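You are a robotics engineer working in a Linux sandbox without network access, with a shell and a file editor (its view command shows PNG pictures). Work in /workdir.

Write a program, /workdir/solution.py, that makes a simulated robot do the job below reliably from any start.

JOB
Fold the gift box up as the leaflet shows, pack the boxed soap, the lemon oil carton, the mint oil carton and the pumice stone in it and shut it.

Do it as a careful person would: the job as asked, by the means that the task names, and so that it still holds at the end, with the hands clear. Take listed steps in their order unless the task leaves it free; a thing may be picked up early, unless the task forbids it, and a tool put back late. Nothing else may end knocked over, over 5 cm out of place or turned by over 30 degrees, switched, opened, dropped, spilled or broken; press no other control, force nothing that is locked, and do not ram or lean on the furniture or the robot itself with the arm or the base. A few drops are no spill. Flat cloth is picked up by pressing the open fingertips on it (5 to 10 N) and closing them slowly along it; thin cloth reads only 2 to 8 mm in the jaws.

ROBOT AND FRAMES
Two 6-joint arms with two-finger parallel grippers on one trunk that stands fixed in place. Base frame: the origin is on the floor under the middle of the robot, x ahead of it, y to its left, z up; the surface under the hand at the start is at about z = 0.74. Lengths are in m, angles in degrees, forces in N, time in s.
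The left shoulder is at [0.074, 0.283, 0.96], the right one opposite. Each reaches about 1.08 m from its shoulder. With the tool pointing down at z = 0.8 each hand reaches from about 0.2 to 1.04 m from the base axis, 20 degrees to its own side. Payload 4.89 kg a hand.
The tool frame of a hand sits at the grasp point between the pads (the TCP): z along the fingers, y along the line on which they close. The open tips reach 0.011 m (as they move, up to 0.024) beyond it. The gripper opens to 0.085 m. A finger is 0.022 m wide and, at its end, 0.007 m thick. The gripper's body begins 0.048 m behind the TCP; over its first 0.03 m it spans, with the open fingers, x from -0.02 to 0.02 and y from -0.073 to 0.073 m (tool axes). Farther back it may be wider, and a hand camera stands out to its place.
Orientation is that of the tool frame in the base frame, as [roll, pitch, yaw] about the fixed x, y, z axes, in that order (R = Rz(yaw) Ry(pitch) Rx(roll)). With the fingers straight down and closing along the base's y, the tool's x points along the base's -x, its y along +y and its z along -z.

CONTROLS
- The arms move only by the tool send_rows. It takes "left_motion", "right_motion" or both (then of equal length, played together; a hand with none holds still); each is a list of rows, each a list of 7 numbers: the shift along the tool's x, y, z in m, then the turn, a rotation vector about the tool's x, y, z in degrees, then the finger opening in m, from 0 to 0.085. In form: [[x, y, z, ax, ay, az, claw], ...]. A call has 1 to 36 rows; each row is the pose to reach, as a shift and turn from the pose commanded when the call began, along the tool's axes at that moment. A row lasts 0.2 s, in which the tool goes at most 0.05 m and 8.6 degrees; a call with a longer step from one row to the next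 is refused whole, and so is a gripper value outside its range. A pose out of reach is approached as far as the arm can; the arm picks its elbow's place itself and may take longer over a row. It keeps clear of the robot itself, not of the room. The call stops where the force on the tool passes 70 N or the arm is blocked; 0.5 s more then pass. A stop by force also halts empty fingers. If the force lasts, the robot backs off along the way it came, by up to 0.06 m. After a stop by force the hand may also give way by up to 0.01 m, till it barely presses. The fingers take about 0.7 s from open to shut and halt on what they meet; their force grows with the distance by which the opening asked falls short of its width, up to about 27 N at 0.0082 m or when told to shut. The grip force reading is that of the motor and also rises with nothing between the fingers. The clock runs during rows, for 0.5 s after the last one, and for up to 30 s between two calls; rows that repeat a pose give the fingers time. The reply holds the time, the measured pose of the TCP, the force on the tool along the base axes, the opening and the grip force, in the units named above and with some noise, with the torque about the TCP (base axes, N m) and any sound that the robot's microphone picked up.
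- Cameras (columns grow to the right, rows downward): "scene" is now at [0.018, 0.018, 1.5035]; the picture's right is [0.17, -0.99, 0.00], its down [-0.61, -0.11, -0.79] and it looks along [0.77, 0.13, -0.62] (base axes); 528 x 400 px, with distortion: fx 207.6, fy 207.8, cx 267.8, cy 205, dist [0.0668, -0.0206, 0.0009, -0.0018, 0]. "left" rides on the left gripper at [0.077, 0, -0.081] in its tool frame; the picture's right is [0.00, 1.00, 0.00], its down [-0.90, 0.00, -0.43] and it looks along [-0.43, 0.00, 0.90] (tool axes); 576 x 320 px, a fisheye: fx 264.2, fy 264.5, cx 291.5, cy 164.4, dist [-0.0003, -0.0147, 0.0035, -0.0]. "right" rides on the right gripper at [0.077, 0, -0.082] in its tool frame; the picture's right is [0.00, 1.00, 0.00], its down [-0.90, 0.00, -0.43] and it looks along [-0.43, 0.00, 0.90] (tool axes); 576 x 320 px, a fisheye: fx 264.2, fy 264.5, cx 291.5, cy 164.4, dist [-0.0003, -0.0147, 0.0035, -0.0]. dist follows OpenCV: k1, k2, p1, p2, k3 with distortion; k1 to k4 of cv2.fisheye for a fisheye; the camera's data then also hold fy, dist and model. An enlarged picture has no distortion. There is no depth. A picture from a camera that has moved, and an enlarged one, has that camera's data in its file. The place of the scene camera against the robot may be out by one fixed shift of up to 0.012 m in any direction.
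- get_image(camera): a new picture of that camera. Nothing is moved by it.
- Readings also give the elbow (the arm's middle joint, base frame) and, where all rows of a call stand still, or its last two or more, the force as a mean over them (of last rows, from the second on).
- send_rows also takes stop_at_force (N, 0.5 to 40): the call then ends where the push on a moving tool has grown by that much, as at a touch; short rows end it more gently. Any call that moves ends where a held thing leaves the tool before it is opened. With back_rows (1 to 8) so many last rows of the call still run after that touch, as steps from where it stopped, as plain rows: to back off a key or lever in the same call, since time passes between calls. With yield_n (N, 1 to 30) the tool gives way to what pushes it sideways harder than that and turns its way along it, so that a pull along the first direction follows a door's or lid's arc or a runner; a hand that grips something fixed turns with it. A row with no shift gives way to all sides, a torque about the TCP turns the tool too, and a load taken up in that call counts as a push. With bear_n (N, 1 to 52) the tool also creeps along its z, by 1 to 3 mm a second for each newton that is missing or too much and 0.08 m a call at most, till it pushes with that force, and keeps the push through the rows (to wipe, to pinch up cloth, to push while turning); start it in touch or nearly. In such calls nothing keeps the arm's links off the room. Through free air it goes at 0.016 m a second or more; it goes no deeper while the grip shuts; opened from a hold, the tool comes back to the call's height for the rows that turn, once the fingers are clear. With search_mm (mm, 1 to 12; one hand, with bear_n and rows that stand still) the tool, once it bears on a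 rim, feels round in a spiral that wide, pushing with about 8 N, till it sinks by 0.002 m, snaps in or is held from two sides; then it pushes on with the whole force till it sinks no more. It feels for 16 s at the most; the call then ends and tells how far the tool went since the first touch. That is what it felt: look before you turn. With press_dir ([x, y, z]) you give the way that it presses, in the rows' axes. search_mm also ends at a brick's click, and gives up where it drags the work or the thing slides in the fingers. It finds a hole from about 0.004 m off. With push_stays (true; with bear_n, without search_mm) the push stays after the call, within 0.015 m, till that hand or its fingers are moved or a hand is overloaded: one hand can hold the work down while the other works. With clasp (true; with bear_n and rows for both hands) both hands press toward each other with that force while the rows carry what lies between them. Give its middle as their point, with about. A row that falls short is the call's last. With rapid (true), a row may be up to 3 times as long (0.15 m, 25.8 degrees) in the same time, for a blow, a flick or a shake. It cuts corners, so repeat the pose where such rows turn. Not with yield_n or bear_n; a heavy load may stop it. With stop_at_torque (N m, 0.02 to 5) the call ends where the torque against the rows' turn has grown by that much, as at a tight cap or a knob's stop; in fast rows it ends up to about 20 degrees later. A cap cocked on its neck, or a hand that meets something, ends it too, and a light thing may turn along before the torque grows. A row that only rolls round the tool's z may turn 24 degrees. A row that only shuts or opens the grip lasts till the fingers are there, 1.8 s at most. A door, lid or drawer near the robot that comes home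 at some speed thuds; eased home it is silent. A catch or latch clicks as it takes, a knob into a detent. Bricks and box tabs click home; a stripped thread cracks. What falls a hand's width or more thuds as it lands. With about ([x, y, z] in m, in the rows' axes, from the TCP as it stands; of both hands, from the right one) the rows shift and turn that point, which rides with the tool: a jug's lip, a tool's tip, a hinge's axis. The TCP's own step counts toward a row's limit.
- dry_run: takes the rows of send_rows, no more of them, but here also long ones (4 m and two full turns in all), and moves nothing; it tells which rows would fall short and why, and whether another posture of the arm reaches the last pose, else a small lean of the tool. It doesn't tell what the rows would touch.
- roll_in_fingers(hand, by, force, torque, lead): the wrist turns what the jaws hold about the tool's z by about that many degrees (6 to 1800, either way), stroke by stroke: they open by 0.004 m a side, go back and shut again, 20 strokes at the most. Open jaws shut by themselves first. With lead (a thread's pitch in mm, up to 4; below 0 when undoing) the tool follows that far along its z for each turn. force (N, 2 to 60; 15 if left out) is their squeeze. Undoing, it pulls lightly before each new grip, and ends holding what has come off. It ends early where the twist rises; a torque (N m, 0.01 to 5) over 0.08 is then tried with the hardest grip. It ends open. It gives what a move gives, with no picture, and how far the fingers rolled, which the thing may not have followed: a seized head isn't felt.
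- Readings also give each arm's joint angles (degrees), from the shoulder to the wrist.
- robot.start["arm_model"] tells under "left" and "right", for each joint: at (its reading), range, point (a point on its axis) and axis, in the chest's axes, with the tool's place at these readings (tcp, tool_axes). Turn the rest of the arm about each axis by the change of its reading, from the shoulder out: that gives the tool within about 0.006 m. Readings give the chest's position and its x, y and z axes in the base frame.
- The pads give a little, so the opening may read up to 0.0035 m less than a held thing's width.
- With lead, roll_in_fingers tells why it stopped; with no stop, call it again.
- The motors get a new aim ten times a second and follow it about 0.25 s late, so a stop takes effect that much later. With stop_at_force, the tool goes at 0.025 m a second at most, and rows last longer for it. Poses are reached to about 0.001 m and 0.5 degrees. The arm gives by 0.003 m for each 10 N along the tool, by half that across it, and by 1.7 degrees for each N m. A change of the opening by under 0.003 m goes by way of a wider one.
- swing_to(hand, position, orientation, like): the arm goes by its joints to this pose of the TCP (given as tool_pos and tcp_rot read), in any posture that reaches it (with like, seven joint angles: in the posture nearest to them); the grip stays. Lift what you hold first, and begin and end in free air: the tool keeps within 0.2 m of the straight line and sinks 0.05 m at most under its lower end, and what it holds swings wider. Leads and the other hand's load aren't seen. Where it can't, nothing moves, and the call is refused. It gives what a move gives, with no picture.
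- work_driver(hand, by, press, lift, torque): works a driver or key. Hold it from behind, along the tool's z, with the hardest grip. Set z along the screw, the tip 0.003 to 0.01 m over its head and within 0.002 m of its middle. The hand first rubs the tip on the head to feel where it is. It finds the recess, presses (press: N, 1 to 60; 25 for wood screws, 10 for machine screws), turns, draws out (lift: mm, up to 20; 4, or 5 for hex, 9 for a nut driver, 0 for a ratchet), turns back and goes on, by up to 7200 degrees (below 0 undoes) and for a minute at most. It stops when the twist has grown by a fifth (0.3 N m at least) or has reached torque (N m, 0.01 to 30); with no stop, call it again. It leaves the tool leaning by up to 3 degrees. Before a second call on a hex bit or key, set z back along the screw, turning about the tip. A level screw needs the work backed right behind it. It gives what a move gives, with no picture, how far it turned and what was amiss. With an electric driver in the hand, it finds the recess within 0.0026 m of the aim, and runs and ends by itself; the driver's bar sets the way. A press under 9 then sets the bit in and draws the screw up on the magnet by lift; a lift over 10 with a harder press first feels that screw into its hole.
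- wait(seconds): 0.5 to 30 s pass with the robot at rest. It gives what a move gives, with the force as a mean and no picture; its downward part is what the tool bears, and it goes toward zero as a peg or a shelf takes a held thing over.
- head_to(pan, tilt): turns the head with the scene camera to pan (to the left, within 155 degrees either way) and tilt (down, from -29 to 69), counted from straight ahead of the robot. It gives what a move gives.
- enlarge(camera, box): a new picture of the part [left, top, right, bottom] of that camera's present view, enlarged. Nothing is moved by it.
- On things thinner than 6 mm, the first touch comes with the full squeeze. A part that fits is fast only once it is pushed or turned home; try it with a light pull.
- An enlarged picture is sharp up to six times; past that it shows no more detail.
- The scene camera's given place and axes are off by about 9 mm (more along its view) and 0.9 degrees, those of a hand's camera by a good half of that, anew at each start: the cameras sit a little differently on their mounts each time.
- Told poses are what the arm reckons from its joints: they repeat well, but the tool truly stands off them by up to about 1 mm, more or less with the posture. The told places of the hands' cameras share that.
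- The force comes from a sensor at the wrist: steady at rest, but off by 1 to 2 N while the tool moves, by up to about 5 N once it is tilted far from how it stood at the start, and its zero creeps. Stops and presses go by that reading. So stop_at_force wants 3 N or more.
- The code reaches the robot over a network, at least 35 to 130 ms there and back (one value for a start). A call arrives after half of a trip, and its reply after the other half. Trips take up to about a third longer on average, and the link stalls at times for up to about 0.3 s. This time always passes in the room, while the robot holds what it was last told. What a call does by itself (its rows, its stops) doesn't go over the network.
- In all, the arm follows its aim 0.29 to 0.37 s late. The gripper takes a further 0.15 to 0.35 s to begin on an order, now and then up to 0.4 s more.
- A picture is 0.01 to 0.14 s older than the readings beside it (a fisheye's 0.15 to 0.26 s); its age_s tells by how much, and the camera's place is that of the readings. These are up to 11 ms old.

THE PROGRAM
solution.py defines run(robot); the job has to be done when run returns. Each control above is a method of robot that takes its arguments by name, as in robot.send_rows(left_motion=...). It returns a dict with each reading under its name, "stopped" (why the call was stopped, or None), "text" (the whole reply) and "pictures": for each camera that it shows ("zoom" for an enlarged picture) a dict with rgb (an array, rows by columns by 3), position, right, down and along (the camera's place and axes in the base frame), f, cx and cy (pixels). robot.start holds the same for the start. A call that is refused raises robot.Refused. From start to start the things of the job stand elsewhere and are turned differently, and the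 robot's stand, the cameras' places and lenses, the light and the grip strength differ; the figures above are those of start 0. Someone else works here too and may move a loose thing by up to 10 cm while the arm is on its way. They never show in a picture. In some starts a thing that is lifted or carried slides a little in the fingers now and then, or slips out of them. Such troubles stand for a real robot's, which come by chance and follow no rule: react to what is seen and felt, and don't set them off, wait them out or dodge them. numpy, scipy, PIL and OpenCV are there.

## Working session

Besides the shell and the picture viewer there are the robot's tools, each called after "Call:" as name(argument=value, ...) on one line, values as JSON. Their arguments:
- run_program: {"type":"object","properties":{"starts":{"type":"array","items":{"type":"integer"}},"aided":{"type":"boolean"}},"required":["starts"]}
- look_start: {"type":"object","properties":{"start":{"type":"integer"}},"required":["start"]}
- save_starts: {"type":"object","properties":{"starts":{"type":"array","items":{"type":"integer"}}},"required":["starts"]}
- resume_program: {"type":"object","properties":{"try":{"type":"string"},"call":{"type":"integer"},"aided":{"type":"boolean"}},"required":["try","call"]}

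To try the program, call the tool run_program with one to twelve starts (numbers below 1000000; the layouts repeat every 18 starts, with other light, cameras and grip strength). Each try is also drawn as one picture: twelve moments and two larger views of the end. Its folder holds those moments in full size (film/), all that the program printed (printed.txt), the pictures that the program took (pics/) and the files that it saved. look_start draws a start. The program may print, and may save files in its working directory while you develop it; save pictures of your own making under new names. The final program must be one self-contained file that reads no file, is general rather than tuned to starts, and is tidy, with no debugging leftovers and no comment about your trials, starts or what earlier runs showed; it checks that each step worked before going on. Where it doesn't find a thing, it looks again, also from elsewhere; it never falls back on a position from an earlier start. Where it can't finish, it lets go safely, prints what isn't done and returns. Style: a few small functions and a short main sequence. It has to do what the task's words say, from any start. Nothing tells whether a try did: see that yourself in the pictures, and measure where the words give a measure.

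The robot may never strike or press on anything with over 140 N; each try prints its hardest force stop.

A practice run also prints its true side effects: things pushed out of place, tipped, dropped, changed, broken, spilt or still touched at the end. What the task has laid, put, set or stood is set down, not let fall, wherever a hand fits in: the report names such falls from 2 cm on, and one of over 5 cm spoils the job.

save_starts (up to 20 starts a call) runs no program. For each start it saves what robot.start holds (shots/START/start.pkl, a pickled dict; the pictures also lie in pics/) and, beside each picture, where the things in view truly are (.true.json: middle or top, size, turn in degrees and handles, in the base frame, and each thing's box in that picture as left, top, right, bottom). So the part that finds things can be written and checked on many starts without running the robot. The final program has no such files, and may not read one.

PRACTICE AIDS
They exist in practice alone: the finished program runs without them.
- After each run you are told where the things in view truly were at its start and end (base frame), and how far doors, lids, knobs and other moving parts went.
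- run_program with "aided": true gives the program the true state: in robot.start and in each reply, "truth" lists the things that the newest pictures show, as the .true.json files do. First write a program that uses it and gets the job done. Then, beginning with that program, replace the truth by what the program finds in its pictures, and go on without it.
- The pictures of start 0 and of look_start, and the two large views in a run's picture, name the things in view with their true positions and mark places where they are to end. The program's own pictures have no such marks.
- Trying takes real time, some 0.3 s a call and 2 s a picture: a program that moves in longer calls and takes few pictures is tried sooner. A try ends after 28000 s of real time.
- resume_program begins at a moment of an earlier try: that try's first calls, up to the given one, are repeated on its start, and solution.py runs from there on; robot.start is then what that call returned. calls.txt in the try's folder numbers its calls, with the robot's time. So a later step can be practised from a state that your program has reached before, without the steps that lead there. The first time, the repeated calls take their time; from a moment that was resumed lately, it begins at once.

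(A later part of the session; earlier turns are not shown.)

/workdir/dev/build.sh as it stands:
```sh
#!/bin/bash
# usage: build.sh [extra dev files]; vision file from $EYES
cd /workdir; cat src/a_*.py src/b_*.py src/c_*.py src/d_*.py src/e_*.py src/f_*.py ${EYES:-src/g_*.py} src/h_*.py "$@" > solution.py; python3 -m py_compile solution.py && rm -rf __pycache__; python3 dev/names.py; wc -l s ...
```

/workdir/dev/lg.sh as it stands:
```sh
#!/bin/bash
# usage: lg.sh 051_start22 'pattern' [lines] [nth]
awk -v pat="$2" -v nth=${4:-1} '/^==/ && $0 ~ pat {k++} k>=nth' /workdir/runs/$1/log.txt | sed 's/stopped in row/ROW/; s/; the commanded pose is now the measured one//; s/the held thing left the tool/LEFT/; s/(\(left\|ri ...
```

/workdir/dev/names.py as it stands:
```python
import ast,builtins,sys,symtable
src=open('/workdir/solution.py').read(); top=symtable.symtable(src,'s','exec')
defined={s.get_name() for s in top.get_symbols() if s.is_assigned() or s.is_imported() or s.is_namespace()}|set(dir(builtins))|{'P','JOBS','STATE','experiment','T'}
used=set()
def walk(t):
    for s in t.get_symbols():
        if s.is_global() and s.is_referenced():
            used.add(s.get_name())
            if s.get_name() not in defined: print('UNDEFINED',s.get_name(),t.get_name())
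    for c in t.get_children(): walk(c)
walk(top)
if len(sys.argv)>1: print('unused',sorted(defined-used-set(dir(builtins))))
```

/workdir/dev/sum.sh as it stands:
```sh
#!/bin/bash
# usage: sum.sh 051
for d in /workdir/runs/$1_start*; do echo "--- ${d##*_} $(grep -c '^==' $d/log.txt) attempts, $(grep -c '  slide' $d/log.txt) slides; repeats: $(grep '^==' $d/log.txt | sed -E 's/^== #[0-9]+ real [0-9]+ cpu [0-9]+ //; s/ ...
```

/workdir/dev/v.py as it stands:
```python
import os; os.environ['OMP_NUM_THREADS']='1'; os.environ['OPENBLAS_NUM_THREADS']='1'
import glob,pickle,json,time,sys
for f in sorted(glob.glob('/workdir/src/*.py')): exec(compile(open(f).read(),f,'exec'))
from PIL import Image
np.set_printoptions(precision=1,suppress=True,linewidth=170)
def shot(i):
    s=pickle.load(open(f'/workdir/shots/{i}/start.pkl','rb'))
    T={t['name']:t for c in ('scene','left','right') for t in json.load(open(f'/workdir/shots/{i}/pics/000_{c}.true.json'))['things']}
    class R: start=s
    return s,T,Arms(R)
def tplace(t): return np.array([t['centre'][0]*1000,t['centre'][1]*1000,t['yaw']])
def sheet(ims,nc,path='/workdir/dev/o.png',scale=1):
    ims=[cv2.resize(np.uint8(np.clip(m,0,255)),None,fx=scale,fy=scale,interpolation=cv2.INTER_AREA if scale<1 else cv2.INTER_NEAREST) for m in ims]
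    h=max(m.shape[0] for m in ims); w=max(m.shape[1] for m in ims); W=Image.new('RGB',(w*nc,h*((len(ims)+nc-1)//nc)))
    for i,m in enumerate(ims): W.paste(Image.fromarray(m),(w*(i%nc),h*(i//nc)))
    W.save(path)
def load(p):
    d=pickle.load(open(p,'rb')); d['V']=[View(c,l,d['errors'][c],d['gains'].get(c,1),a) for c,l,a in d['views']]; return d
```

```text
truly, at the start (base frame, m): gift box middle [0.815, 0.318, 0.741], turned 44.0 degrees; boxed soap middle [0.855, -0.241, 0.762], turned 112.0 degrees; gift box inside top [0.814, 0.319, 0.743], turned 44.0 degrees; lemon oil carton middle [0.964, -0.205, 0.764], turned -168.0 degrees; mint oil carton middle [0.934, -0.115, 0.764], turned -157.0 degrees; pumice stone middle [0.82, -0.137, 0.76], turned -172.0 degrees; gift box left back ear middle [0.669, 0.306, 0.741], turned to 0.0 degrees (shut 90.0, open 0.0); gift box left side middle [0.734, 0.239, 0.741], turned to 0.0 degrees (shut 90.0, open 0.0); gift box left lid wing middle [0.612, 0.378, 0.741], turned to 0.0 degrees (shut 90.0, open 0.0); gift box back wall middle [0.75, 0.385, 0.741], turned to -0.0 degrees (shut 90.0, open 0.0); gift box left front ear middle [0.801, 0.171, 0.741], turned to -0.0 degrees (shut 90.0, open 0.0); gift box lid middle [0.688, 0.448, 0.741], turned to -0.0 degrees (shut 90.0, open 0.0); gift box front wall middle [0.88, 0.252, 0.741], turned to -0.0 degrees (shut 90.0, open 0.0); gift box lid flap middle [0.63, 0.508, 0.741], turned to -0.0 degrees (shut 90.0, open 0.0); gift box wall top middle [0.897, 0.234, 0.741], turned to -0.0 degrees (shut 90.0, open 0.0); gift box inner wall middle [0.914, 0.216, 0.741], turned to 0.0 degrees (shut 90.0, open 0.0)
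truly, at the end (base frame, m): gift box middle [0.652, 0.206, 0.741], turned 1.0 degrees; gift box wall top middle [0.654, 0.138, 0.785], turned to 85.1 degrees (shut 90.0, open 0.0); gift box left back ear middle [0.583, 0.273, 0.763], turned to 89.3 degrees (shut 90.0, open 0.0); gift box front wall middle [0.654, 0.134, 0.763], turned to 89.3 degrees (shut 90.0, open 0.0); gift box left front ear middle [0.589, 0.136, 0.763], turned to 89.5 degrees (shut 90.0, open 0.0); gift box inner wall middle [0.654, 0.141, 0.764], turned to 94.0 degrees (shut 90.0, open 0.0); gift box lid flap middle [0.654, 0.146, 0.768], turned to 87.1 degrees (shut 90.0, open 0.0); gift box left lid wing middle [0.564, 0.208, 0.769], turned to 87.3 degrees (shut 90.0, open 0.0); gift box back wall middle [0.65, 0.279, 0.763], turned to 87.4 degrees (shut 90.0, open 0.0); gift box left side middle [0.56, 0.204, 0.763], turned to 89.0 degrees (shut 90.0, open 0.0); goods board middle [0.896, -0.175, 0.744], turned 108.0 degrees; gift box lid middle [0.652, 0.213, 0.785], turned to 92.2 degrees (shut 90.0, open 0.0); gift box right lid wing middle [0.739, 0.212, 0.769], turned to 88.4 degrees (shut 90.0, open 0.0); gift box right side middle [0.744, 0.208, 0.763], turned to 89.1 degrees (shut 90.0, open 0.0)
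truly, parts that move: gift box left back ear turns from 90 (shut) to 0 (open) degrees: 0 at the start, -25.1 to 149.8 on the way, 89.3 at the end; gift box left side turns from 90 (shut) to 0 (open) degrees: 0 at the start, 0 to 145 on the way, 89 at the end; gift box left lid wing turns from 90 (shut) to 0 (open) degrees: 0 at the start, -0.6 to 153.7 on the way, 87.3 at the end; gift box back wall turns from 90 (shut) to 0 (open) degrees: -0 at the start, -0.1 to 90.6 on the way, 87.4 at the end; gift box left front ear turns from 90 (shut) to 0 (open) degrees: -0 at the start, -25.1 to 149.3 on the way, 89.5 at the end; gift box lid turns from 90 (shut) to 0 (open) degrees: -0 at the start, -0.2 to 92.2 on the way, 92.2 at the end; gift box front wall turns from 90 (shut) to 0 (open) degrees: -0 at the start, -0 to 91.2 on the way, 89.3 at the end; gift box lid flap turns from 90 (shut) to 0 (open) degrees: -0 at the start, -0 to 103.9 on the way, 87.1 at the end
pack the mint oil carton: the mint oil carton was not gripped squarely
The box is folded, packed and shut.
last: press the lid home real 1490

start 61: the program ran to its end; ended at 937 s after 372 calls; force stops 0; side effects: none; picture: runs/063_start61/film.png
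truly, at the start (base frame, m): gift box middle [0.78, 0.178, 0.741], turned -94.0 degrees; boxed soap middle [0.907, -0.15, 0.762], turned -122.0 degrees; gift box inside top [0.782, 0.178, 0.743], turned -94.0 degrees; lemon oil carton middle [0.814, -0.082, 0.764], turned -42.0 degrees; mint oil carton middle [0.758, -0.158, 0.764], turned -31.0 degrees; pumice stone middle [0.842, -0.238, 0.76], turned -46.0 degrees; goods board middle [0.829, -0.154, 0.744], turned -126.0 degrees; gift box inner wall middle [0.638, 0.187, 0.741], turned to 0.0 degrees (shut 90.0, open 0.0); gift box wall top middle [0.663, 0.186, 0.741], turned to -0.0 degrees (shut 90.0, open 0.0); gift box front wall middle [0.687, 0.184, 0.741], turned to -0.0 degrees (shut 90.0, open 0.0); gift box right front ear middle [0.678, 0.071, 0.741], turned to -0.0 degrees (shut 90.0, open 0.0); gift box left front ear middle [0.693, 0.297, 0.741], turned to -0.0 degrees (shut 90.0, open 0.0); gift box right side middle [0.773, 0.065, 0.741], turned to 0.0 degrees (shut 90.0, open 0.0); gift box left side middle [0.788, 0.291, 0.741], turned to 0.0 degrees (shut 90.0, open 0.0)
truly, at the end (base frame, m): gift box middle [0.659, 0.037, 0.741], turned -1.0 degrees; gift box wall top middle [0.658, -0.032, 0.785], turned to 85.9 degrees (shut 90.0, open 0.0); gift box left front ear middle [0.594, -0.031, 0.763], turned to 89.5 degrees (shut 90.0, open 0.0); gift box left back ear middle [0.593, 0.106, 0.763], turned to 89.3 degrees (shut 90.0, open 0.0); gift box front wall middle [0.658, -0.035, 0.763], turned to 89.3 degrees (shut 90.0, open 0.0); gift box inner wall middle [0.658, -0.028, 0.764], turned to 93.2 degrees (shut 90.0, open 0.0); gift box lid flap middle [0.658, -0.024, 0.768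], turned to 86.5 degrees (shut 90.0, open 0.0); gift box back wall middle [0.661, 0.109, 0.763], turned to 87.0 degrees (shut 90.0, open 0.0); gift box left lid wing middle [0.572, 0.043, 0.769], turned to 87.6 degrees (shut 90.0, open 0.0); gift box left side middle [0.568, 0.038, 0.763], turned to 89.7 degrees (shut 90.0, open 0.0); gift box lid middle [0.659, 0.044, 0.785], turned to 92.8 degrees (shut 90.0, open 0.0); goods board middle [0.829, -0.154, 0.744], turned -126.0 degrees; gift box right lid wing middle [0.747, 0.039, 0.769], turned to 87.4 degrees (shut 90.0, open 0.0); gift box right side middle [0.751, 0.035, 0.763], turned to 89.5 degrees (shut 90.0, open 0.0)
truly, parts that move: gift box inner wall turns from 90 (shut) to 0 (open) degrees: 0 at the start, 0 to 109.4 on the way, 93.2 at the end; gift box wall top turns from 90 (shut) to 0 (open) degrees: -0 at the start, -0 to 98.1 on the way, 85.9 at the end; gift box front wall turns from 90 (shut) to 0 (open) degrees: -0 at the start, -0 to 90.8 on the way, 89.3 at the end; gift box right front ear turns from 90 (shut) to 0 (open) degrees: -0 at the start, -28.3 to 145.3 on the way, 89.5 at the end; gift box left front ear turns from 90 (shut) to 0 (open) degrees: -0 at the start, -27.6 to 147.8 on the way, 89.5 at the end; gift box right side turns from 90 (shut) to 0 (open) degrees: 0 at the start, 0 to 146.7 on the way, 89.5 at the end; gift box left side turns from 90 (shut) to 0 (open) degrees: 0 at the start, 0 to 145.9 on the way, 89.7 at the end; gift box back wall turns from 90 (shut) to 0 (open) degrees: -0 at the start, -0.3 to 90.6 on the way, 87 at the end
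The box is folded, packed and shut.
last: press the lid home real 1507

start 62: the program ran to its end; ended at 888 s after 344 calls; force stops 0; side effects: none; picture: runs/063_start62/film.png
truly, at the start (base frame, m): gift box middle [0.793, 0.217, 0.741], turned -83.0 degrees; boxed soap middle [0.792, -0.229, 0.762], turned 113.0 degrees; gift box inside top [0.795, 0.217, 0.743], turned -83.0 degrees; lemon oil carton middle [0.901, -0.192, 0.764], turned -167.0 degrees; mint oil carton middle [0.87, -0.102, 0.764], turned -156.0 degrees; pumice stone middle [0.756, -0.125, 0.76], turned -171.0 degrees; gift box inner wall middle [0.652, 0.2, 0.741], turned to 0.0 degrees (shut 90.0, open 0.0); gift box wall top middle [0.676, 0.203, 0.741], turned to -0.0 degrees (shut 90.0, open 0.0); gift box front wall middle [0.701, 0.206, 0.741], turned to -0.0 degrees (shut 90.0, open 0.0); gift box left front ear middle [0.685, 0.318, 0.741], turned to -0.0 degrees (shut 90.0, open 0.0); gift box right front ear middle [0.712, 0.093, 0.741], turned to -0.0 degrees (shut 90.0, open 0.0); gift box left side middle [0.78, 0.329, 0.741], turned to 0.0 degrees (shut 90.0, open 0.0); gift box right side middle [0.807, 0.105, 0.741], turned to 0.0 degrees (shut 90.0, open 0.0); gift box back wall middle [0.886, 0.228, 0.741], turned to -0.0 degrees (shut 90.0, open 0.0); gift box left back ear middle [0.872, 0.34, 0.741], turned to 0.0 degrees (shut 90.0, open 0.0); gift box right back ear middle [0.899, 0.116, 0.741], turned to 0.0 degrees (shut 90.0, open 0.0)
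truly, at the end (base frame, m): gift box middle [0.691, 0.159, 0.741], turned -1.0 degrees; goods board middle [0.832, -0.163, 0.744], turned 109.0 degrees; gift box wall top middle [0.69, 0.09, 0.785], turned to 84.0 degrees (shut 90.0, open 0.0); gift box left back ear middle [0.624, 0.228, 0.763], turned to 89.3 degrees (shut 90.0, open 0.0); gift box left front ear middle [0.625, 0.092, 0.763], turned to 89.5 degrees (shut 90.0, open 0.0); gift box front wall middle [0.69, 0.087, 0.763], turned to 89.3 degrees (shut 90.0, open 0.0); gift box lid flap middle [0.69, 0.099, 0.77], turned to 87.3 degrees (shut 90.0, open 0.0); gift box inner wall middle [0.69, 0.094, 0.764], turned to 95.0 degrees (shut 90.0, open 0.0); gift box back wall middle [0.692, 0.232, 0.763], turned to 86.9 degrees (shut 90.0, open 0.0); gift box left lid wing middle [0.603, 0.164, 0.77], turned to 87.3 degrees (shut 90.0, open 0.0); gift box left side middle [0.599, 0.16, 0.763], turned to 89.2 degrees (shut 90.0, open 0.0); gift box lid middle [0.691, 0.166, 0.786], turned to 91.9 degrees (shut 90.0, open 0.0); gift box right lid wing middle [0.778, 0.162, 0.77], turned to 88.1 degrees (shut 90.0, open 0.0); gift box right side middle [0.783, 0.158, 0.763], turned to 89.2 degrees (shut 90.0, open 0.0)
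truly, parts that move: gift box inner wall turns from 90 (shut) to 0 (open) degrees: 0 at the start, 0 to 108.8 on the way, 95 at the end; gift box wall top turns from 90 (shut) to 0 (open) degrees: -0 at the start, -0 to 97.4 on the way, 84 at the end; gift box front wall turns from 90 (shut) to 0 (open) degrees: -0 at the start, -0 to 90.8 on the way, 89.3 at the end; gift box left front ear turns from 90 (shut) to 0 (open) degrees: -0 at the start, -30.4 to 149.5 on the way, 89.5 at the end; gift box right front ear turns from 90 (shut) to 0 (open) degrees: -0 at the start, -27.9 to 146.3 on the way, 89.5 at the end; gift box left side turns from 90 (shut) to 0 (open) degrees: 0 at the start, 0 to 147.2 on the way, 89.2 at the end; gift box right side turns from 90 (shut) to 0 (open) degrees: 0 at the start, 0 to 146.5 on the way, 89.2 at the end; gift box back wall turns from 90 (shut) to 0 (open) degrees: -0 at the start, -0.2 to 90.6 on the way, 86.9 at the end
The box is folded, packed and shut.
last: press the lid home real 1385

start 63: the program ran to its end; ended at 1131 s after 438 calls; force stops 0; side effects: none; picture: runs/063_start63/film.png
truly, at the start (base frame, m): gift box middle [0.787, -0.351, 0.741], turned -157.0 degrees; boxed soap middle [0.537, -0.641, 0.762], turned 151.0 degrees; gift box inside top [0.788, -0.353, 0.743], turned -157.0 degrees; lemon oil carton middle [0.599, -0.544, 0.764], turned -129.0 degrees; mint oil carton middle [0.519, -0.493, 0.764], turned -118.0 degrees; pumice stone middle [0.444, -0.582, 0.76], turned -133.0 degrees; goods board middle [0.527, -0.564, 0.744], turned 147.0 degrees; gift box right front ear middle [0.646, -0.308, 0.741], turned to -0.0 degrees (shut 90.0, open 0.0);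 gift box inner wall middle [0.731, -0.22, 0.741], turned to 0.0 degrees (shut 90.0, open 0.0); gift box right side middle [0.683, -0.396, 0.741], turned to 0.0 degrees (shut 90.0, open 0.0); gift box right back ear middle [0.72, -0.481, 0.741], turned to 0.0 degrees (shut 90.0, open 0.0); gift box wall top middle [0.74, -0.243, 0.741], turned to -0.0 degrees (shut 90.0, open 0.0)
truly, at the end (base frame, m): gift box middle [0.656, -0.32, 0.741], turned 14.0 degrees; goods board middle [0.527, -0.564, 0.744], turned 147.0 degrees; gift box wall top middle [0.673, -0.387, 0.785], turned to 86.8 degrees (shut 90.0, open 0.0); gift box left lid wing middle [0.57, -0.338, 0.769], turned to 87.7 degrees (shut 90.0, open 0.0); gift box left side middle [0.567, -0.343, 0.763], turned to 89.1 degrees (shut 90.0, open 0.0); gift box back wall middle [0.639, -0.25, 0.763], turned to 86.9 degrees (shut 90.0, open 0.0); gift box front wall middle [0.674, -0.39, 0.763], turned to 89.3 degrees (shut 90.0, open 0.0); gift box lid flap middle [0.671, -0.379, 0.769], turned to 87.1 degrees (shut 90.0, open 0.0); gift box inner wall middle [0.672, -0.383, 0.764], turned to 92.2 degrees (shut 90.0, open 0.0); gift box left back ear middle [0.574, -0.27, 0.763], turned to 89.3 degrees (shut 90.0, open 0.0); gift box lid middle [0.655, -0.313, 0.786], turned to 92.1 degrees (shut 90.0, open 0.0); gift box right lid wing middle [0.74, -0.295, 0.769], turned to 89.1 degrees (shut 90.0, open 0.0); gift box right side middle [0.745, -0.298, 0.763], turned to 89.6 degrees (shut 90.0, open 0.0)
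truly, parts that move: gift box right front ear turns from 90 (shut) to 0 (open) degrees: -0 at the start, -34.7 to 147.1 on the way, 89.5 at the end; gift box inner wall turns from 90 (shut) to 0 (open) degrees: 0 at the start, -0.1 to 109.7 on the way, 92.2 at the end; gift box right side turns from 90 (shut) to 0 (open) degrees: 0 at the start, 0 to 148.1 on the way, 89.6 at the end; gift box right back ear turns from 90 (shut) to 0 (open) degrees: 0 at the start, -34.6 to 144.9 on the way, 89.3 at the end; gift box wall top turns from 90 (shut) to 0 (open) degrees: -0 at the start, -0 to 98.3 on the way, 86.8 at the end; gift box front wall turns from 90 (shut) to 0 (open) degrees: -0 at the start, -0 to 90.9 on the way, 89.3 at the end; gift box left side turns from 90 (shut) to 0 (open) degrees: 0 at the start, 0 to 146.5 on the way, 89.1 at the end; gift box back wall turns from 90 (shut) to 0 (open) degrees: -0 at the start, -0.3 to 90.6 on the way, 86.9 at the end
The box is folded, packed and shut.
last: press the lid home real 1813

start 64: the program ran to its end; ended at 995 s after 414 calls; force stops 0; side effects: none; picture: runs/063_start64/film.png
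truly, at the start (base frame, m): gift box middle [0.819, 0.238, 0.741], turned -1.0 degrees; boxed soap middle [0.744, -0.045, 0.762], turned 1.0 degrees; gift box inside top [0.819, 0.239, 0.743], turned -1.0 degrees; lemon oil carton middle [0.738, -0.16, 0.764], turned 81.0 degrees; mint oil carton middle [0.833, -0.164, 0.764], turned 92.0 degrees; pumice stone middle [0.853, -0.05, 0.76], turned 77.0 degrees; gift box left back ear middle [0.708, 0.332, 0.741], turned to 0.0 degrees (shut 90.0, open 0.0); gift box left side middle [0.706, 0.24, 0.741], turned to 0.0 degrees (shut 90.0, open 0.0); gift box left lid wing middle [0.719, 0.424, 0.741], turned to 0.0 degrees (shut 90.0, open 0.0); gift box left front ear middle [0.704, 0.144, 0.741], turned to -0.0 degrees (shut 90.0, open 0.0); gift box back wall middle [0.821, 0.331, 0.741], turned to -0.0 degrees (shut 90.0, open 0.0); gift box lid middle [0.822, 0.419, 0.741], turned to 0.0 degrees (shut 90.0, open 0.0); gift box front wall middle [0.817, 0.144, 0.741], turned to -0.0 degrees (shut 90.0, open 0.0); gift box wall top middle [0.817, 0.12, 0.741], turned to -0.0 degrees (shut 90.0, open 0.0); gift box lid flap middle [0.824, 0.502, 0.741], turned to 0.0 degrees (shut 90.0, open 0.0); gift box inner wall middle [0.816, 0.095, 0.741], turned to 0.0 degrees (shut 90.0, open 0.0)
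truly, at the end (base frame, m): gift box middle [0.699, 0.178, 0.741], turned 0.0 degrees; goods board middle [0.791, -0.107, 0.744], turned -3.0 degrees; gift box wall top middle [0.699, 0.109, 0.785], turned to 87.1 degrees (shut 90.0, open 0.0); gift box front wall middle [0.7, 0.106, 0.763], turned to 89.3 degrees (shut 90.0, open 0.0); gift box left front ear middle [0.635, 0.109, 0.763], turned to 89.5 degrees (shut 90.0, open 0.0); gift box lid flap middle [0.699, 0.117, 0.768], turned to 86.6 degrees (shut 90.0, open 0.0); gift box inner wall middle [0.699, 0.113, 0.764], turned to 92.2 degrees (shut 90.0, open 0.0); gift box back wall middle [0.699, 0.25, 0.763], turned to 87.0 degrees (shut 90.0, open 0.0); gift box left lid wing middle [0.612, 0.182, 0.769], turned to 88.7 degrees (shut 90.0, open 0.0); gift box left side middle [0.607, 0.177, 0.763], turned to 89.6 degrees (shut 90.0, open 0.0); gift box lid middle [0.699, 0.185, 0.785], turned to 92.6 degrees (shut 90.0, open 0.0); gift box right lid wing middle [0.787, 0.182, 0.769], turned to 87.6 degrees (shut 90.0, open 0.0); gift box right side middle [0.791, 0.178, 0.763], turned to 89.2 degrees (shut 90.0, open 0.0)
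truly, parts that move: gift box left back ear turns from 90 (shut) to 0 (open) degrees: 0 at the start, -31.8 to 144.7 on the way, 89.3 at the end; gift box left side turns from 90 (shut) to 0 (open) degrees: 0 at the start, 0 to 147.6 on the way, 89.6 at the end; gift box left lid wing turns from 90 (shut) to 0 (open) degrees: 0 at the start, 0 to 155.9 on the way, 88.7 at the end; gift box left front ear turns from 90 (shut) to 0 (open) degrees: -0 at the start, -31.9 to 149.8 on the way, 89.5 at the end; gift box back wall turns from 90 (shut) to 0 (open) degrees: -0 at the start, -0.2 to 90.6 on the way, 87 at the end; gift box lid turns from 90 (shut) to 0 (open) degrees: 0 at the start, -2.3 to 92.6 on the way, 92.6 at the end; gift box front wall turns from 90 (shut) to 0 (open) degrees: -0 at the start, -0.3 to 90.7 on the way, 89.3 at the end; gift box wall top turns from 90 (shut) to 0 (open) degrees: -0 at the start, -0.1 to 98.3 on the way, 87.1 at the end
pack the lemon oil carton: the lemon oil carton does not go down into its place
pack the mint oil carton: the mint oil carton was not gripped squarely
pack the mint oil carton: stopped in row 2 (right hand): the held thing left the tool; the commanded pose is n
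The box is folded, packed and shut.
last: press the lid home real 1609

start 65: the program ran to its end; ended at 823 s after 337 calls; force stops 0; side effects: none; picture: runs/063_start65/film.png
truly, at the start (base frame, m): gift box middle [0.743, 0.225, 0.741], turned -105.0 degrees; boxed soap middle [0.766, -0.197, 0.762], turned 109.0 degrees; gift box inside top [0.744, 0.225, 0.743], turned -105.0 degrees; lemon oil carton middle [0.877, -0.167, 0.764], turned -171.0 degrees; mint oil carton middle [0.852, -0.075, 0.764], turned -160.0 degrees; pumice stone middle [0.737, -0.091, 0.76], turned -175.0 degrees; gift box inner wall middle [0.605, 0.263, 0.741], turned to -0.0 degrees (shut 90.0, open 0.0); gift box wall top middle [0.629, 0.257, 0.741], turned to -0.0 degrees (shut 90.0, open 0.0); gift box front wall middle [0.653, 0.25, 0.741], turned to -0.0 degrees (shut 90.0, open 0.0); gift box right front ear middle [0.621, 0.142, 0.741], turned to -0.0 degrees (shut 90.0, open 0.0); gift box left front ear middle [0.681, 0.359, 0.741], turned to -0.0 degrees (shut 90.0, open 0.0); goods board middle [0.811, -0.133, 0.744], turned 105.0 degrees; gift box right side middle [0.712, 0.116, 0.741], turned to 0.0 degrees (shut 90.0, open 0.0); gift box left side middle [0.773, 0.334, 0.741], turned to 0.0 degrees (shut 90.0, open 0.0); gift box back wall middle [0.832, 0.2, 0.741], turned to -0.0 degrees (shut 90.0, open 0.0); gift box right back ear middle [0.802, 0.092, 0.741], turned to 0.0 degrees (shut 90.0, open 0.0)
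truly, at the end (base frame, m): gift box middle [0.682, 0.122, 0.741], turned -1.0 degrees; goods board middle [0.811, -0.133, 0.744], turned 105.0 degrees; gift box wall top middle [0.68, 0.054, 0.785], turned to 86.6 degrees (shut 90.0, open 0.0); gift box left front ear middle [0.615, 0.055, 0.763], turned to 89.5 degrees (shut 90.0, open 0.0); gift box front wall middle [0.68, 0.05, 0.763], turned to 89.3 degrees (shut 90.0, open 0.0); gift box lid flap middle [0.68, 0.062, 0.769], turned to 87.1 degrees (shut 90.0, open 0.0); gift box inner wall middle [0.68, 0.058, 0.764], turned to 92.5 degrees (shut 90.0, open 0.0); gift box back wall middle [0.683, 0.195, 0.763], turned to 86.9 degrees (shut 90.0, open 0.0); gift box left lid wing middle [0.594, 0.129, 0.769], turned to 87.3 degrees (shut 90.0, open 0.0); gift box left side middle [0.59, 0.125, 0.763], turned to 89.1 degrees (shut 90.0, open 0.0); gift box lid middle [0.682, 0.13, 0.786], turned to 92.1 degrees (shut 90.0, open 0.0); gift box right lid wing middle [0.769, 0.124, 0.769], turned to 88.6 degrees (shut 90.0, open 0.0); gift box right side middle [0.773, 0.12, 0.763], turned to 90.1 degrees (shut 90.0, open 0.0)
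truly, parts that move: gift box inner wall turns from 90 (shut) to 0 (open) degrees: -0 at the start, -0 to 110 on the way, 92.5 at the end; gift box wall top turns from 90 (shut) to 0 (open) degrees: -0 at the start, -0 to 97.8 on the way, 86.6 at the end; gift box front wall turns from 90 (shut) to 0 (open) degrees: -0 at the start, -0 to 90.9 on the way, 89.3 at the end; gift box right front ear turns from 90 (shut) to 0 (open) degrees: -0 at the start, -45.7 to 146.8 on the way, 89.5 at the end; gift box left front ear turns from 90 (shut) to 0 (open) degrees: -0 at the start, -28.8 to 147.1 on the way, 89.5 at the end; gift box right side turns from 90 (shut) to 0 (open) degrees: 0 at the start, 0 to 151.1 on the way, 90.1 at the end; gift box left side turns from 90 (shut) to 0 (open) degrees: 0 at the start, 0 to 146.8 on the way, 89.1 at the end; gift box back wall turns from 90 (shut) to 0 (open) degrees: -0 at the start, -0.1 to 90.6 on the way, 86.9 at the end
The box is folded, packed and shut.
last: press the lid home real 1313
```

```bash
cd /workdir; cp -r src dev/src_063; dev/build.sh; cp solution.py dev/final_063.py; dev/sum.sh 063 | grep -v "The box is"; dev/lg.sh 063_start64 'pack the lemon' 75 | cut -c1-140 | sed 's/: the force on the tool changed.*//'
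```

```text
1759 solution.py
--- start54 18 attempts, 1 slides; repeats: 
--- start55 18 attempts, 8 slides; repeats: 
--- start56 18 attempts, 1 slides; repeats: 
--- start57 18 attempts, 8 slides; repeats: 
--- start58 18 attempts, 1 slides; repeats: 
--- start59 18 attempts, 1 slides; repeats: 
--- start60 19 attempts, 1 slides; repeats:  2 pack the mint oil carton;
      1 !! pack the mint oil carton: the mint oil carton was not gripped squarely
--- start61 18 attempts, 4 slides; repeats: 
--- start62 18 attempts, 2 slides; repeats: 
--- start63 18 attempts, 9 slides; repeats: 
--- start64 21 attempts, 3 slides; repeats:  2 pack the lemon oil carton; 3 pack the mint oil carton;
      1 !! pack the lemon oil carton: the lemon oil carton does not go down into its place
      1 !! pack the mint oil carton: the mint oil carton was not gripped squarely
      1 !! pack the mint oil carton: stopped in row 2 (right hand): the held thing left the tool; the commanded pose is now the measured o
--- start65 18 attempts, 1 slides; repeats: 
== #276 real 1159 cpu 52 pack the lemon oil carton 9 right 0 
#277 722s n32 r 35.7 -346.5 105.1 w54.7 F 0.3 0.5 0.1   
  good lemon oil carton right True [0.74 0.74] err 0.0 0.0 0.0 z 9.0
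#279 724s n3 r 33.6 -347.9 62.3 w54.7 F 0.5 0.8 0.6   
#280 726s n7 r 33.6 -348.0 26.3 w54.7 F -0.1 0.4 -0.2   
#281 728s n5 r 33.7 -348.1 26.1 w30.0 F 0.2 0.1 0.0   
#282 730s n4 r 33.5 -348.0 81.3 w30.0 F 0.3 1.1 -0.6   
#283 738s n36 r -37.8 12.7 80.9 w30.0 F 0.2 0.5 -0.6   
#284 739s n2 r -42.4 34.3 81.4 w30.0 F -0.3 0.8 -1.3   
  confirmed err 
#286 740s n1 r -41.7 34.3 76.0 w30.0 F 0.2 -0.2 0.1   
#287 743s n12 r -41.1 33.6 29.5 w30.0 F 0.6 0.4 1.1 ROW 10 
#288 745s n7 r -41.4 33.5 109.9 w30.0 F 0.9 0.4 -0.8   
#290 753s n36 r 9.3 -222.6 94.8 w16.7 F 0.7 0.4 0.2 ROW 28 : LEFT  
#291 756s n12 r 33.8 -347.7 87.9 w16.7 F 0.0 1.6 0.1   
#292 757s n1 r 34.1 -347.6 81.5 w16.7 F 0.1 0.3 0.3   
#293 760s n11 r 33.8 -347.5 15.0 w16.7 F 0.0 0.8 0.1   
#294 762s n5 r 33.9 -347.5 15.0 w23.9 F 0.4 0.5 -0.1   
#295 764s n7 r 33.9 -347.7 95.3 w23.9 F 0.3 0.6 -0.1   
!! pack the lemon oil carton: the lemon oil carton does not go down into its place
#296 765s n3 l -190.4 257.4 269.8 w85.1 F 0.3 -1.3 -1.1   
#297 772s n31 r -41.1 -313.5 258.0 w85.1 F 1.1 1.5 0.5   
  look #300 at 700.0 187.7 0.5 err  fit 0.98 fro=86/nan rim=86/nan inn=93/nan bac=41/nan fla=50/nan ls=91/nan lfe=87/nan lbe=84/nan lw=89/na
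== #300 real 1246 cpu 53 pack the lemon oil carton 10 right 0 
#301 780s n31 r 33.7 -348.2 104.3 w54.3 F 0.3 0.4 -0.3   
  good lemon oil carton right False [-0.] err 0.0 0.0 0.0 z 9.0
#303 788s n31 r -41.9 -314.6 261.8 w85.1 F 0.8 1.4 0.1   
  good lemon oil carton scene True [0.59 0.84] err 0.0 0.0 0.0 z 9.0
#305 793s n15 r -1.3 -178.5 105.2 w54.7 F -0.1 1.0 0.5   
  good lemon oil carton right True [0.72 0.75] err 0.0 0.0 0.0 z 9.0
#307 795s n3 r -1.6 -177.5 61.6 w54.7 F 0.6 1.0 0.1   
#308 797s n6 r -0.9 -177.4 26.2 w54.7 F 0.0 0.8 0.7   
#309 799s n5 r -1.0 -177.3 26.0 w30.0 F 0.3 0.5 0.7   
#310 801s n4 r -1.5 -177.7 82.1 w30.0 F 1.0 0.4 -0.6   
#311 804s n14 r -41.4 34.5 81.0 w30.0 F 0.3 -0.1 -0.8   
  confirmed err 
#313 806s n1 r -41.2 34.0 75.7 w30.0 F 0.4 0.3 -0.2   
#314 809s n12 r -40.9 33.9 15.4 w30.0 F 0.5 0.9 1.0 ROW 12 
#315 811s n5 r -40.9 33.9 15.4 w38.0 F 0.1 0.8 0.1   
#316 813s n7 r -41.5 33.7 97.3 w38.0 F 0.4 0.7 -0.3   
#317 818s n21 r -41.3 -313.1 259.6 w85.1 F 1.0 1.5 0.6   
  look #320 at 699.8 187.5 0.5 err  fit 0.98 fro=86/nan rim=86/nan inn=93/nan bac=41/nan fla=50/nan ls=91/nan lfe=87/nan lbe=84/nan lw=89/na
== #320 real 1315 cpu 56 pack the mint oil carton 9 right 5 
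#321 821s n9 r 129.5 -353.7 105.1 w54.3 F 0.8 0.9 0.6   
  good mint oil carton right True [0.63 0.69] err 0.0 0.0 0.0 z 9.0
#323 823s n3 r 129.5 -350.8 61.7 w54.3 F 1.0 1.3 0.6   
#324 825s n6 r 130.2 -350.8 26.5 w54.3 F 0.8 1.3 -0.1   
#325 828s n5 r 130.1 -350.8 26.5 w17.3 F 0.8 1.3 0.2   
#326 830s n5 r 130.1 -349.7 22.2 w54.3 F 0.9 1.0 0.2   
!! pack the mint oil carton: the mint oil carton was not gripped squarely
#327 831s n3 l -190.2 257.5 269.8 w85.1 F -0.0 -1.4 -0.9   
#328 834s n10 r -41.7 -314.8 262.1 w85.1 F 1.4 0.5 -0.2   
  look #331 at 699.7 187.5 0.6 err  fit 0.98 fro=86/nan rim=86/nan inn=93/nan bac=41/nan fla=50/nan ls=91/nan lfe=87/nan lbe=84/nan lw=89/na
== #331 real 1338 cpu 57 pack the mint oil carton 9 right 5 
#332 837s n9 r 129.2 -351.5 104.6 w54.3 F 0.8 0.8 1.1   
  good mint oil carton right False [0.29] err 0.0 0.0 0.0 z 9.0
#334 840s n9 r -41.7 -314.9 261.6 w85.1 F 1.1 0.8 0.7   
  good mint oil carton scene True [0.65 0.76] err 0.0 0.0 0.0 z 9.0
#336 844s n9 r 93.0 -298.2 104.5 w54.7 F 1.2 1.2 0.7   
  good mint oil carton right True [0.62 0.66] err 0.0 0.0 0.0 z 9.0
#338 846s n3 r 93.9 -295.1 62.1 w54.7 F 1.6 1.2 0.7   
#339 848s n7 r 93.8 -295.0 25.8 w54.7 F 1.4 0.8 0.2   
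#340 850s n5 r 93.9 -295.2 25.8 w30.0 F 1.1 1.1 1.0   
#341 851s n4 r 93.5 -294.1 81.2 w16.7 F 0.7 0.5 0.0   
#342 852s n23 r 93.4 -294.1 81.5 w16.7 F 0.7 0.7 0.5 ROW 2 : LEFT  
!! pack the mint oil carton: ROW 2 : LEFT
#344 855s n3 l -190.0 257.6 269.8 w85.1 F 0.6 -1.8 -0.7   
#345 858s n9 r -41.3 -313.3 257.1 w85.1 F 0.2 0.7 -0.2   
  look #348 at 699.7 187.5 0.5 err  fit 0.98 fro=86/nan rim=86/nan inn=93/nan bac=41/nan fla=50/nan ls=91/nan lfe=87/nan lbe=84/nan lw=89/na
== #348 real 1377 cpu 60 pack the mint oil carton 9 right 5 
#349 861s n9 r 93.2 -296.6 104.7 w54.7 F 0.8 1.5 0.9   
  good mint oil carton right True [0.56 0.66] err 0.0 0.0 0.0 z 9.0
#351 863s n3 r 93.7 -295.0 62.0 w54.7 F 0.7 1.0 0.7   
#352 865s n6 r 93.1 -295.2 26.1 w54.7 F 0.9 1.6 0.9   
#353 867s n5 r 93.2 -295.2 26.3 w30.0 F 0.7 1.5 1.1   
```

View /workdir/runs/063_start64/film.png

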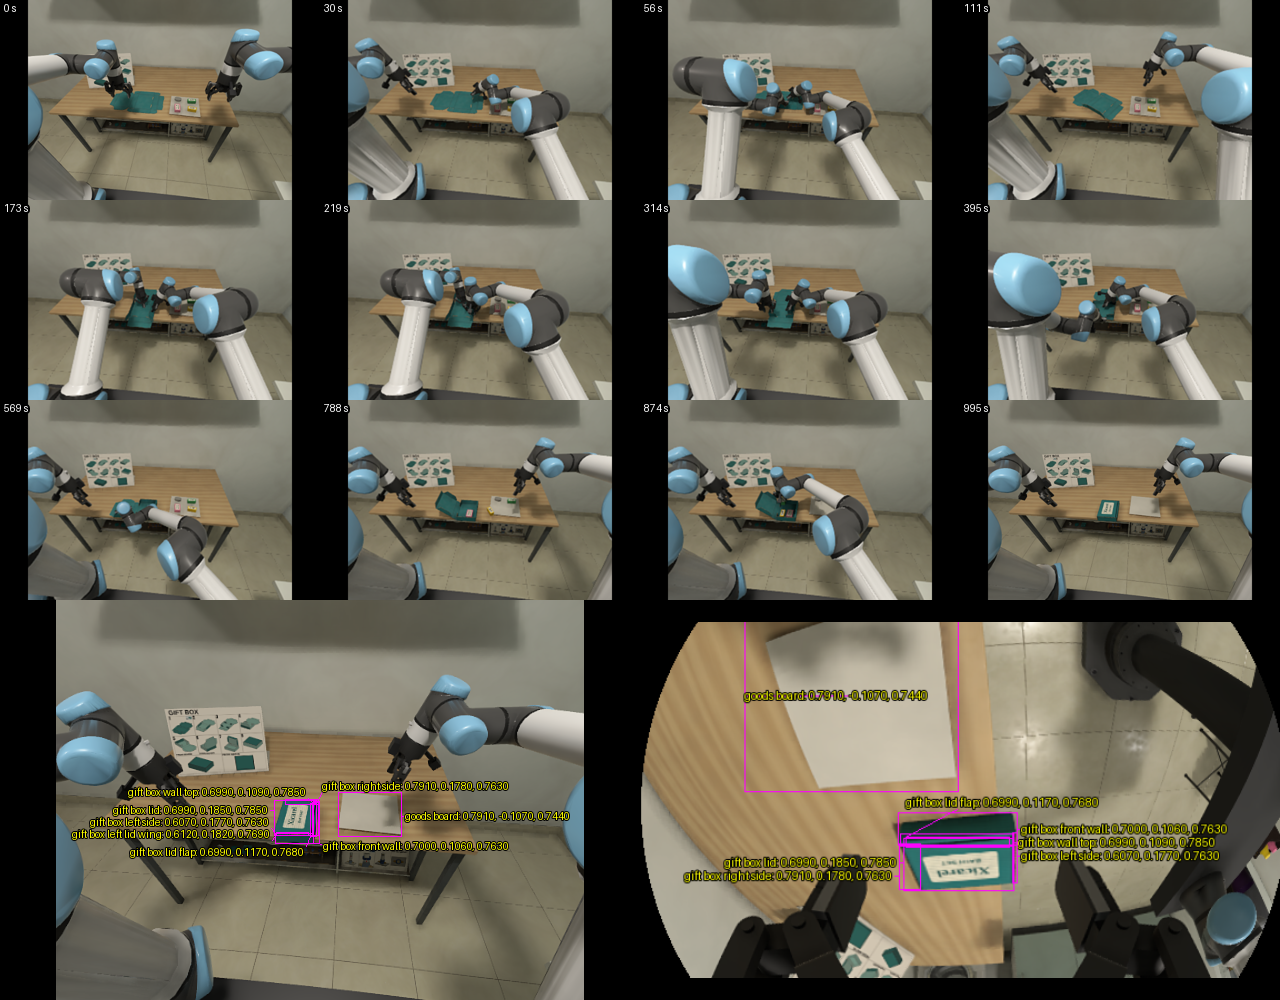

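```bash
cd /workdir
cat dev/plan_check.py dev/x_cont.py dev/ed.py
```

```text
exec(open('/workdir/dev/v.py').read())
from multiprocessing import Pool
def one(p):
    d=load(p); T=d['truth']; t0=time.process_time(); out=[]
    job=Job.__new__(Job); job.box=on_table(*tplace(T['gift box'])); job.shape=dict(FLAT)
    job.room,board=search_room(d['V'][-1],job.box)
    job.goods={n:Frame((*tplace(T[n])[:2],BOARD),turn(Z,T[n]['yaw'])) for n in GOODS}
    steps=list_steps(job)
    try:
        while steps:
            if not job.room.margins(steps[:1],place_of(job.box),6):
                outline=card_points(job.shape); goal,margins=job.room.work_place(steps,outline,place_of(job.box)); n=0; least=99
                for _ in range(8):
                    via=job.room.slide_toward(outline,place_of(job.box),goal); fr=plan_slide(job,via)[2]; job.box=fr[-1]; n+=1
                    least=min(least,job.room.elbow_room([place_of(f) for f in fr[len(fr)//4:]],outline).min())
                    if len(job.room.margins(steps,place_of(job.box),min(15,min(margins)-4)))>=len(margins) or effort(place_of(job.box),goal)<0.1: break
                out.append(f"[{''.join(w[0] for w in steps[0].name.split())} x{n} gap{least:.0f} {len(margins)}st m{min(margins):.0f} @{goal[0]:.0f},{goal[1]:.0f},{goal[2]:.0f}]")
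            s=steps.pop(0); job.shape.update(s.result)
            if s.name.startswith('pack'): n=s.name[9:]; job.goods[n]=job.box(slot_frames(n)[0])
    except Trouble as e: out.append(f'TROUBLE {steps[0].name}: {e}')
    return f"{p[5:16]} L{int(p.split('start')[1].split('/')[0])%18} {time.process_time()-t0:.0f}s "+' '.join(out)
by={}
for p in sorted(glob.glob('runs/0[456]*/*_cal.pkl')):
    if int(p[5:8])>=50: by[int(p.split('start')[1].split('/')[0])%18]=p
with Pool(int(os.cpu_count())) as P:
    for r in P.imap(one,[by[k] for k in sorted(by)]): print(r,flush=True)
RENAME={'fold the front':'fold the rim'}
STOP_AT='fold the left wing'; MAXFAIL=0
def sub(f,a,b):
    f='/workdir/src/'+[x for x in __import__('os').listdir('/workdir/src') if x.startswith(f)][0]
    s=open(f).read(); assert s.count(a)==1,(f,a,s.count(a)); open(f,'w').write(s.replace(a,b))
def cut(f,a,b,new):
    f='/workdir/src/'+[x for x in __import__('os').listdir('/workdir/src') if x.startswith(f)][0]
    s=open(f).read(); assert s.count(a)==1,(f,a,s.count(a)); i=s.index(a); j=s.index(b,i+1) if b else len(s); open(f,'w').write(s[:i]+new+s[j:])
```

```bash
cd /workdir && sed -i 's/if int(p\[5:8\])>=50:/if 50<=int(p[5:8])<=62:/' dev/plan_check.py; time timeout 570 python3 dev/plan_check.py
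```

```text
062_start36 L0 56s [ftrs x1 gap78 11st m17 @681,279,135] [ptbs x1 gap57 6st m30 @702,179,150]
060_start37 L1 68s [ftls x3 gap21 9st m20 @660,225,0] [ftrw x1 gap32 8st m30 @700,150,135]
062_start38 L2 81s [ftrs x1 gap46 9st m20 @663,246,0] [ftrw x1 gap99 8st m30 @702,170,120]
062_start39 L3 49s [ftrs x2 gap6 6st m15 @756,275,-105] [rtiwi x3 gap21 2st m24 @776,350,165] [ftlw x2 gap23 9st m16 @776,225,135]
062_start40 L4 63s [ftrs x1 gap99 17st m15 @685,275,135]
062_start41 L5 38s [ftrs x2 gap35 17st m17 @683,275,135]
062_start42 L6 67s [ftls x2 gap73 10st m20 @665,250,0] [ftrw x1 gap99 8st m30 @705,175,120]
051_start25 L7 45s [ftrs x1 gap36 9st m13 @685,225,-15] [ftrw x1 gap71 8st m30 @705,150,120]
051_start26 L8 43s [ftrbe x2 gap36 15st m17 @678,275,135]
062_start45 L9 46s [ftls x4 gap20 18st m22 @659,-280,45]
062_start28 L10 45s [ftrs x3 gap21 8st m10 @704,325,-180] [ftlw x1 gap32 9st m23 @724,250,120]
051_start29 L11 9s [ftb x3 gap21 10st m30 @703,250,150]
051_start30 L12 66s [ftrs x1 gap78 17st m17 @680,275,135]
060_start49 L13 34s [ftrs x3 gap21 9st m14 @679,250,0] [ftrw x1 gap99 8st m30 @699,200,30]
062_start50 L14 64s [ftrs x1 gap58 9st m20 @662,246,0] [ftrw x1 gap99 8st m27 @702,196,30]
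059_start51 L15 33s [ftrs x3 gap25 17st m17 @683,280,135]
062_start34 L16 21s [ftls x3 gap32 10st m14 @682,229,-15] [ftrw x1 gap78 8st m30 @702,154,120]
062_start35 L17 37s [ftrs x1 gap18 17st m13 @681,250,150]
real	7m32.951s
user	14m19.935s
sys	0m8.789s
```

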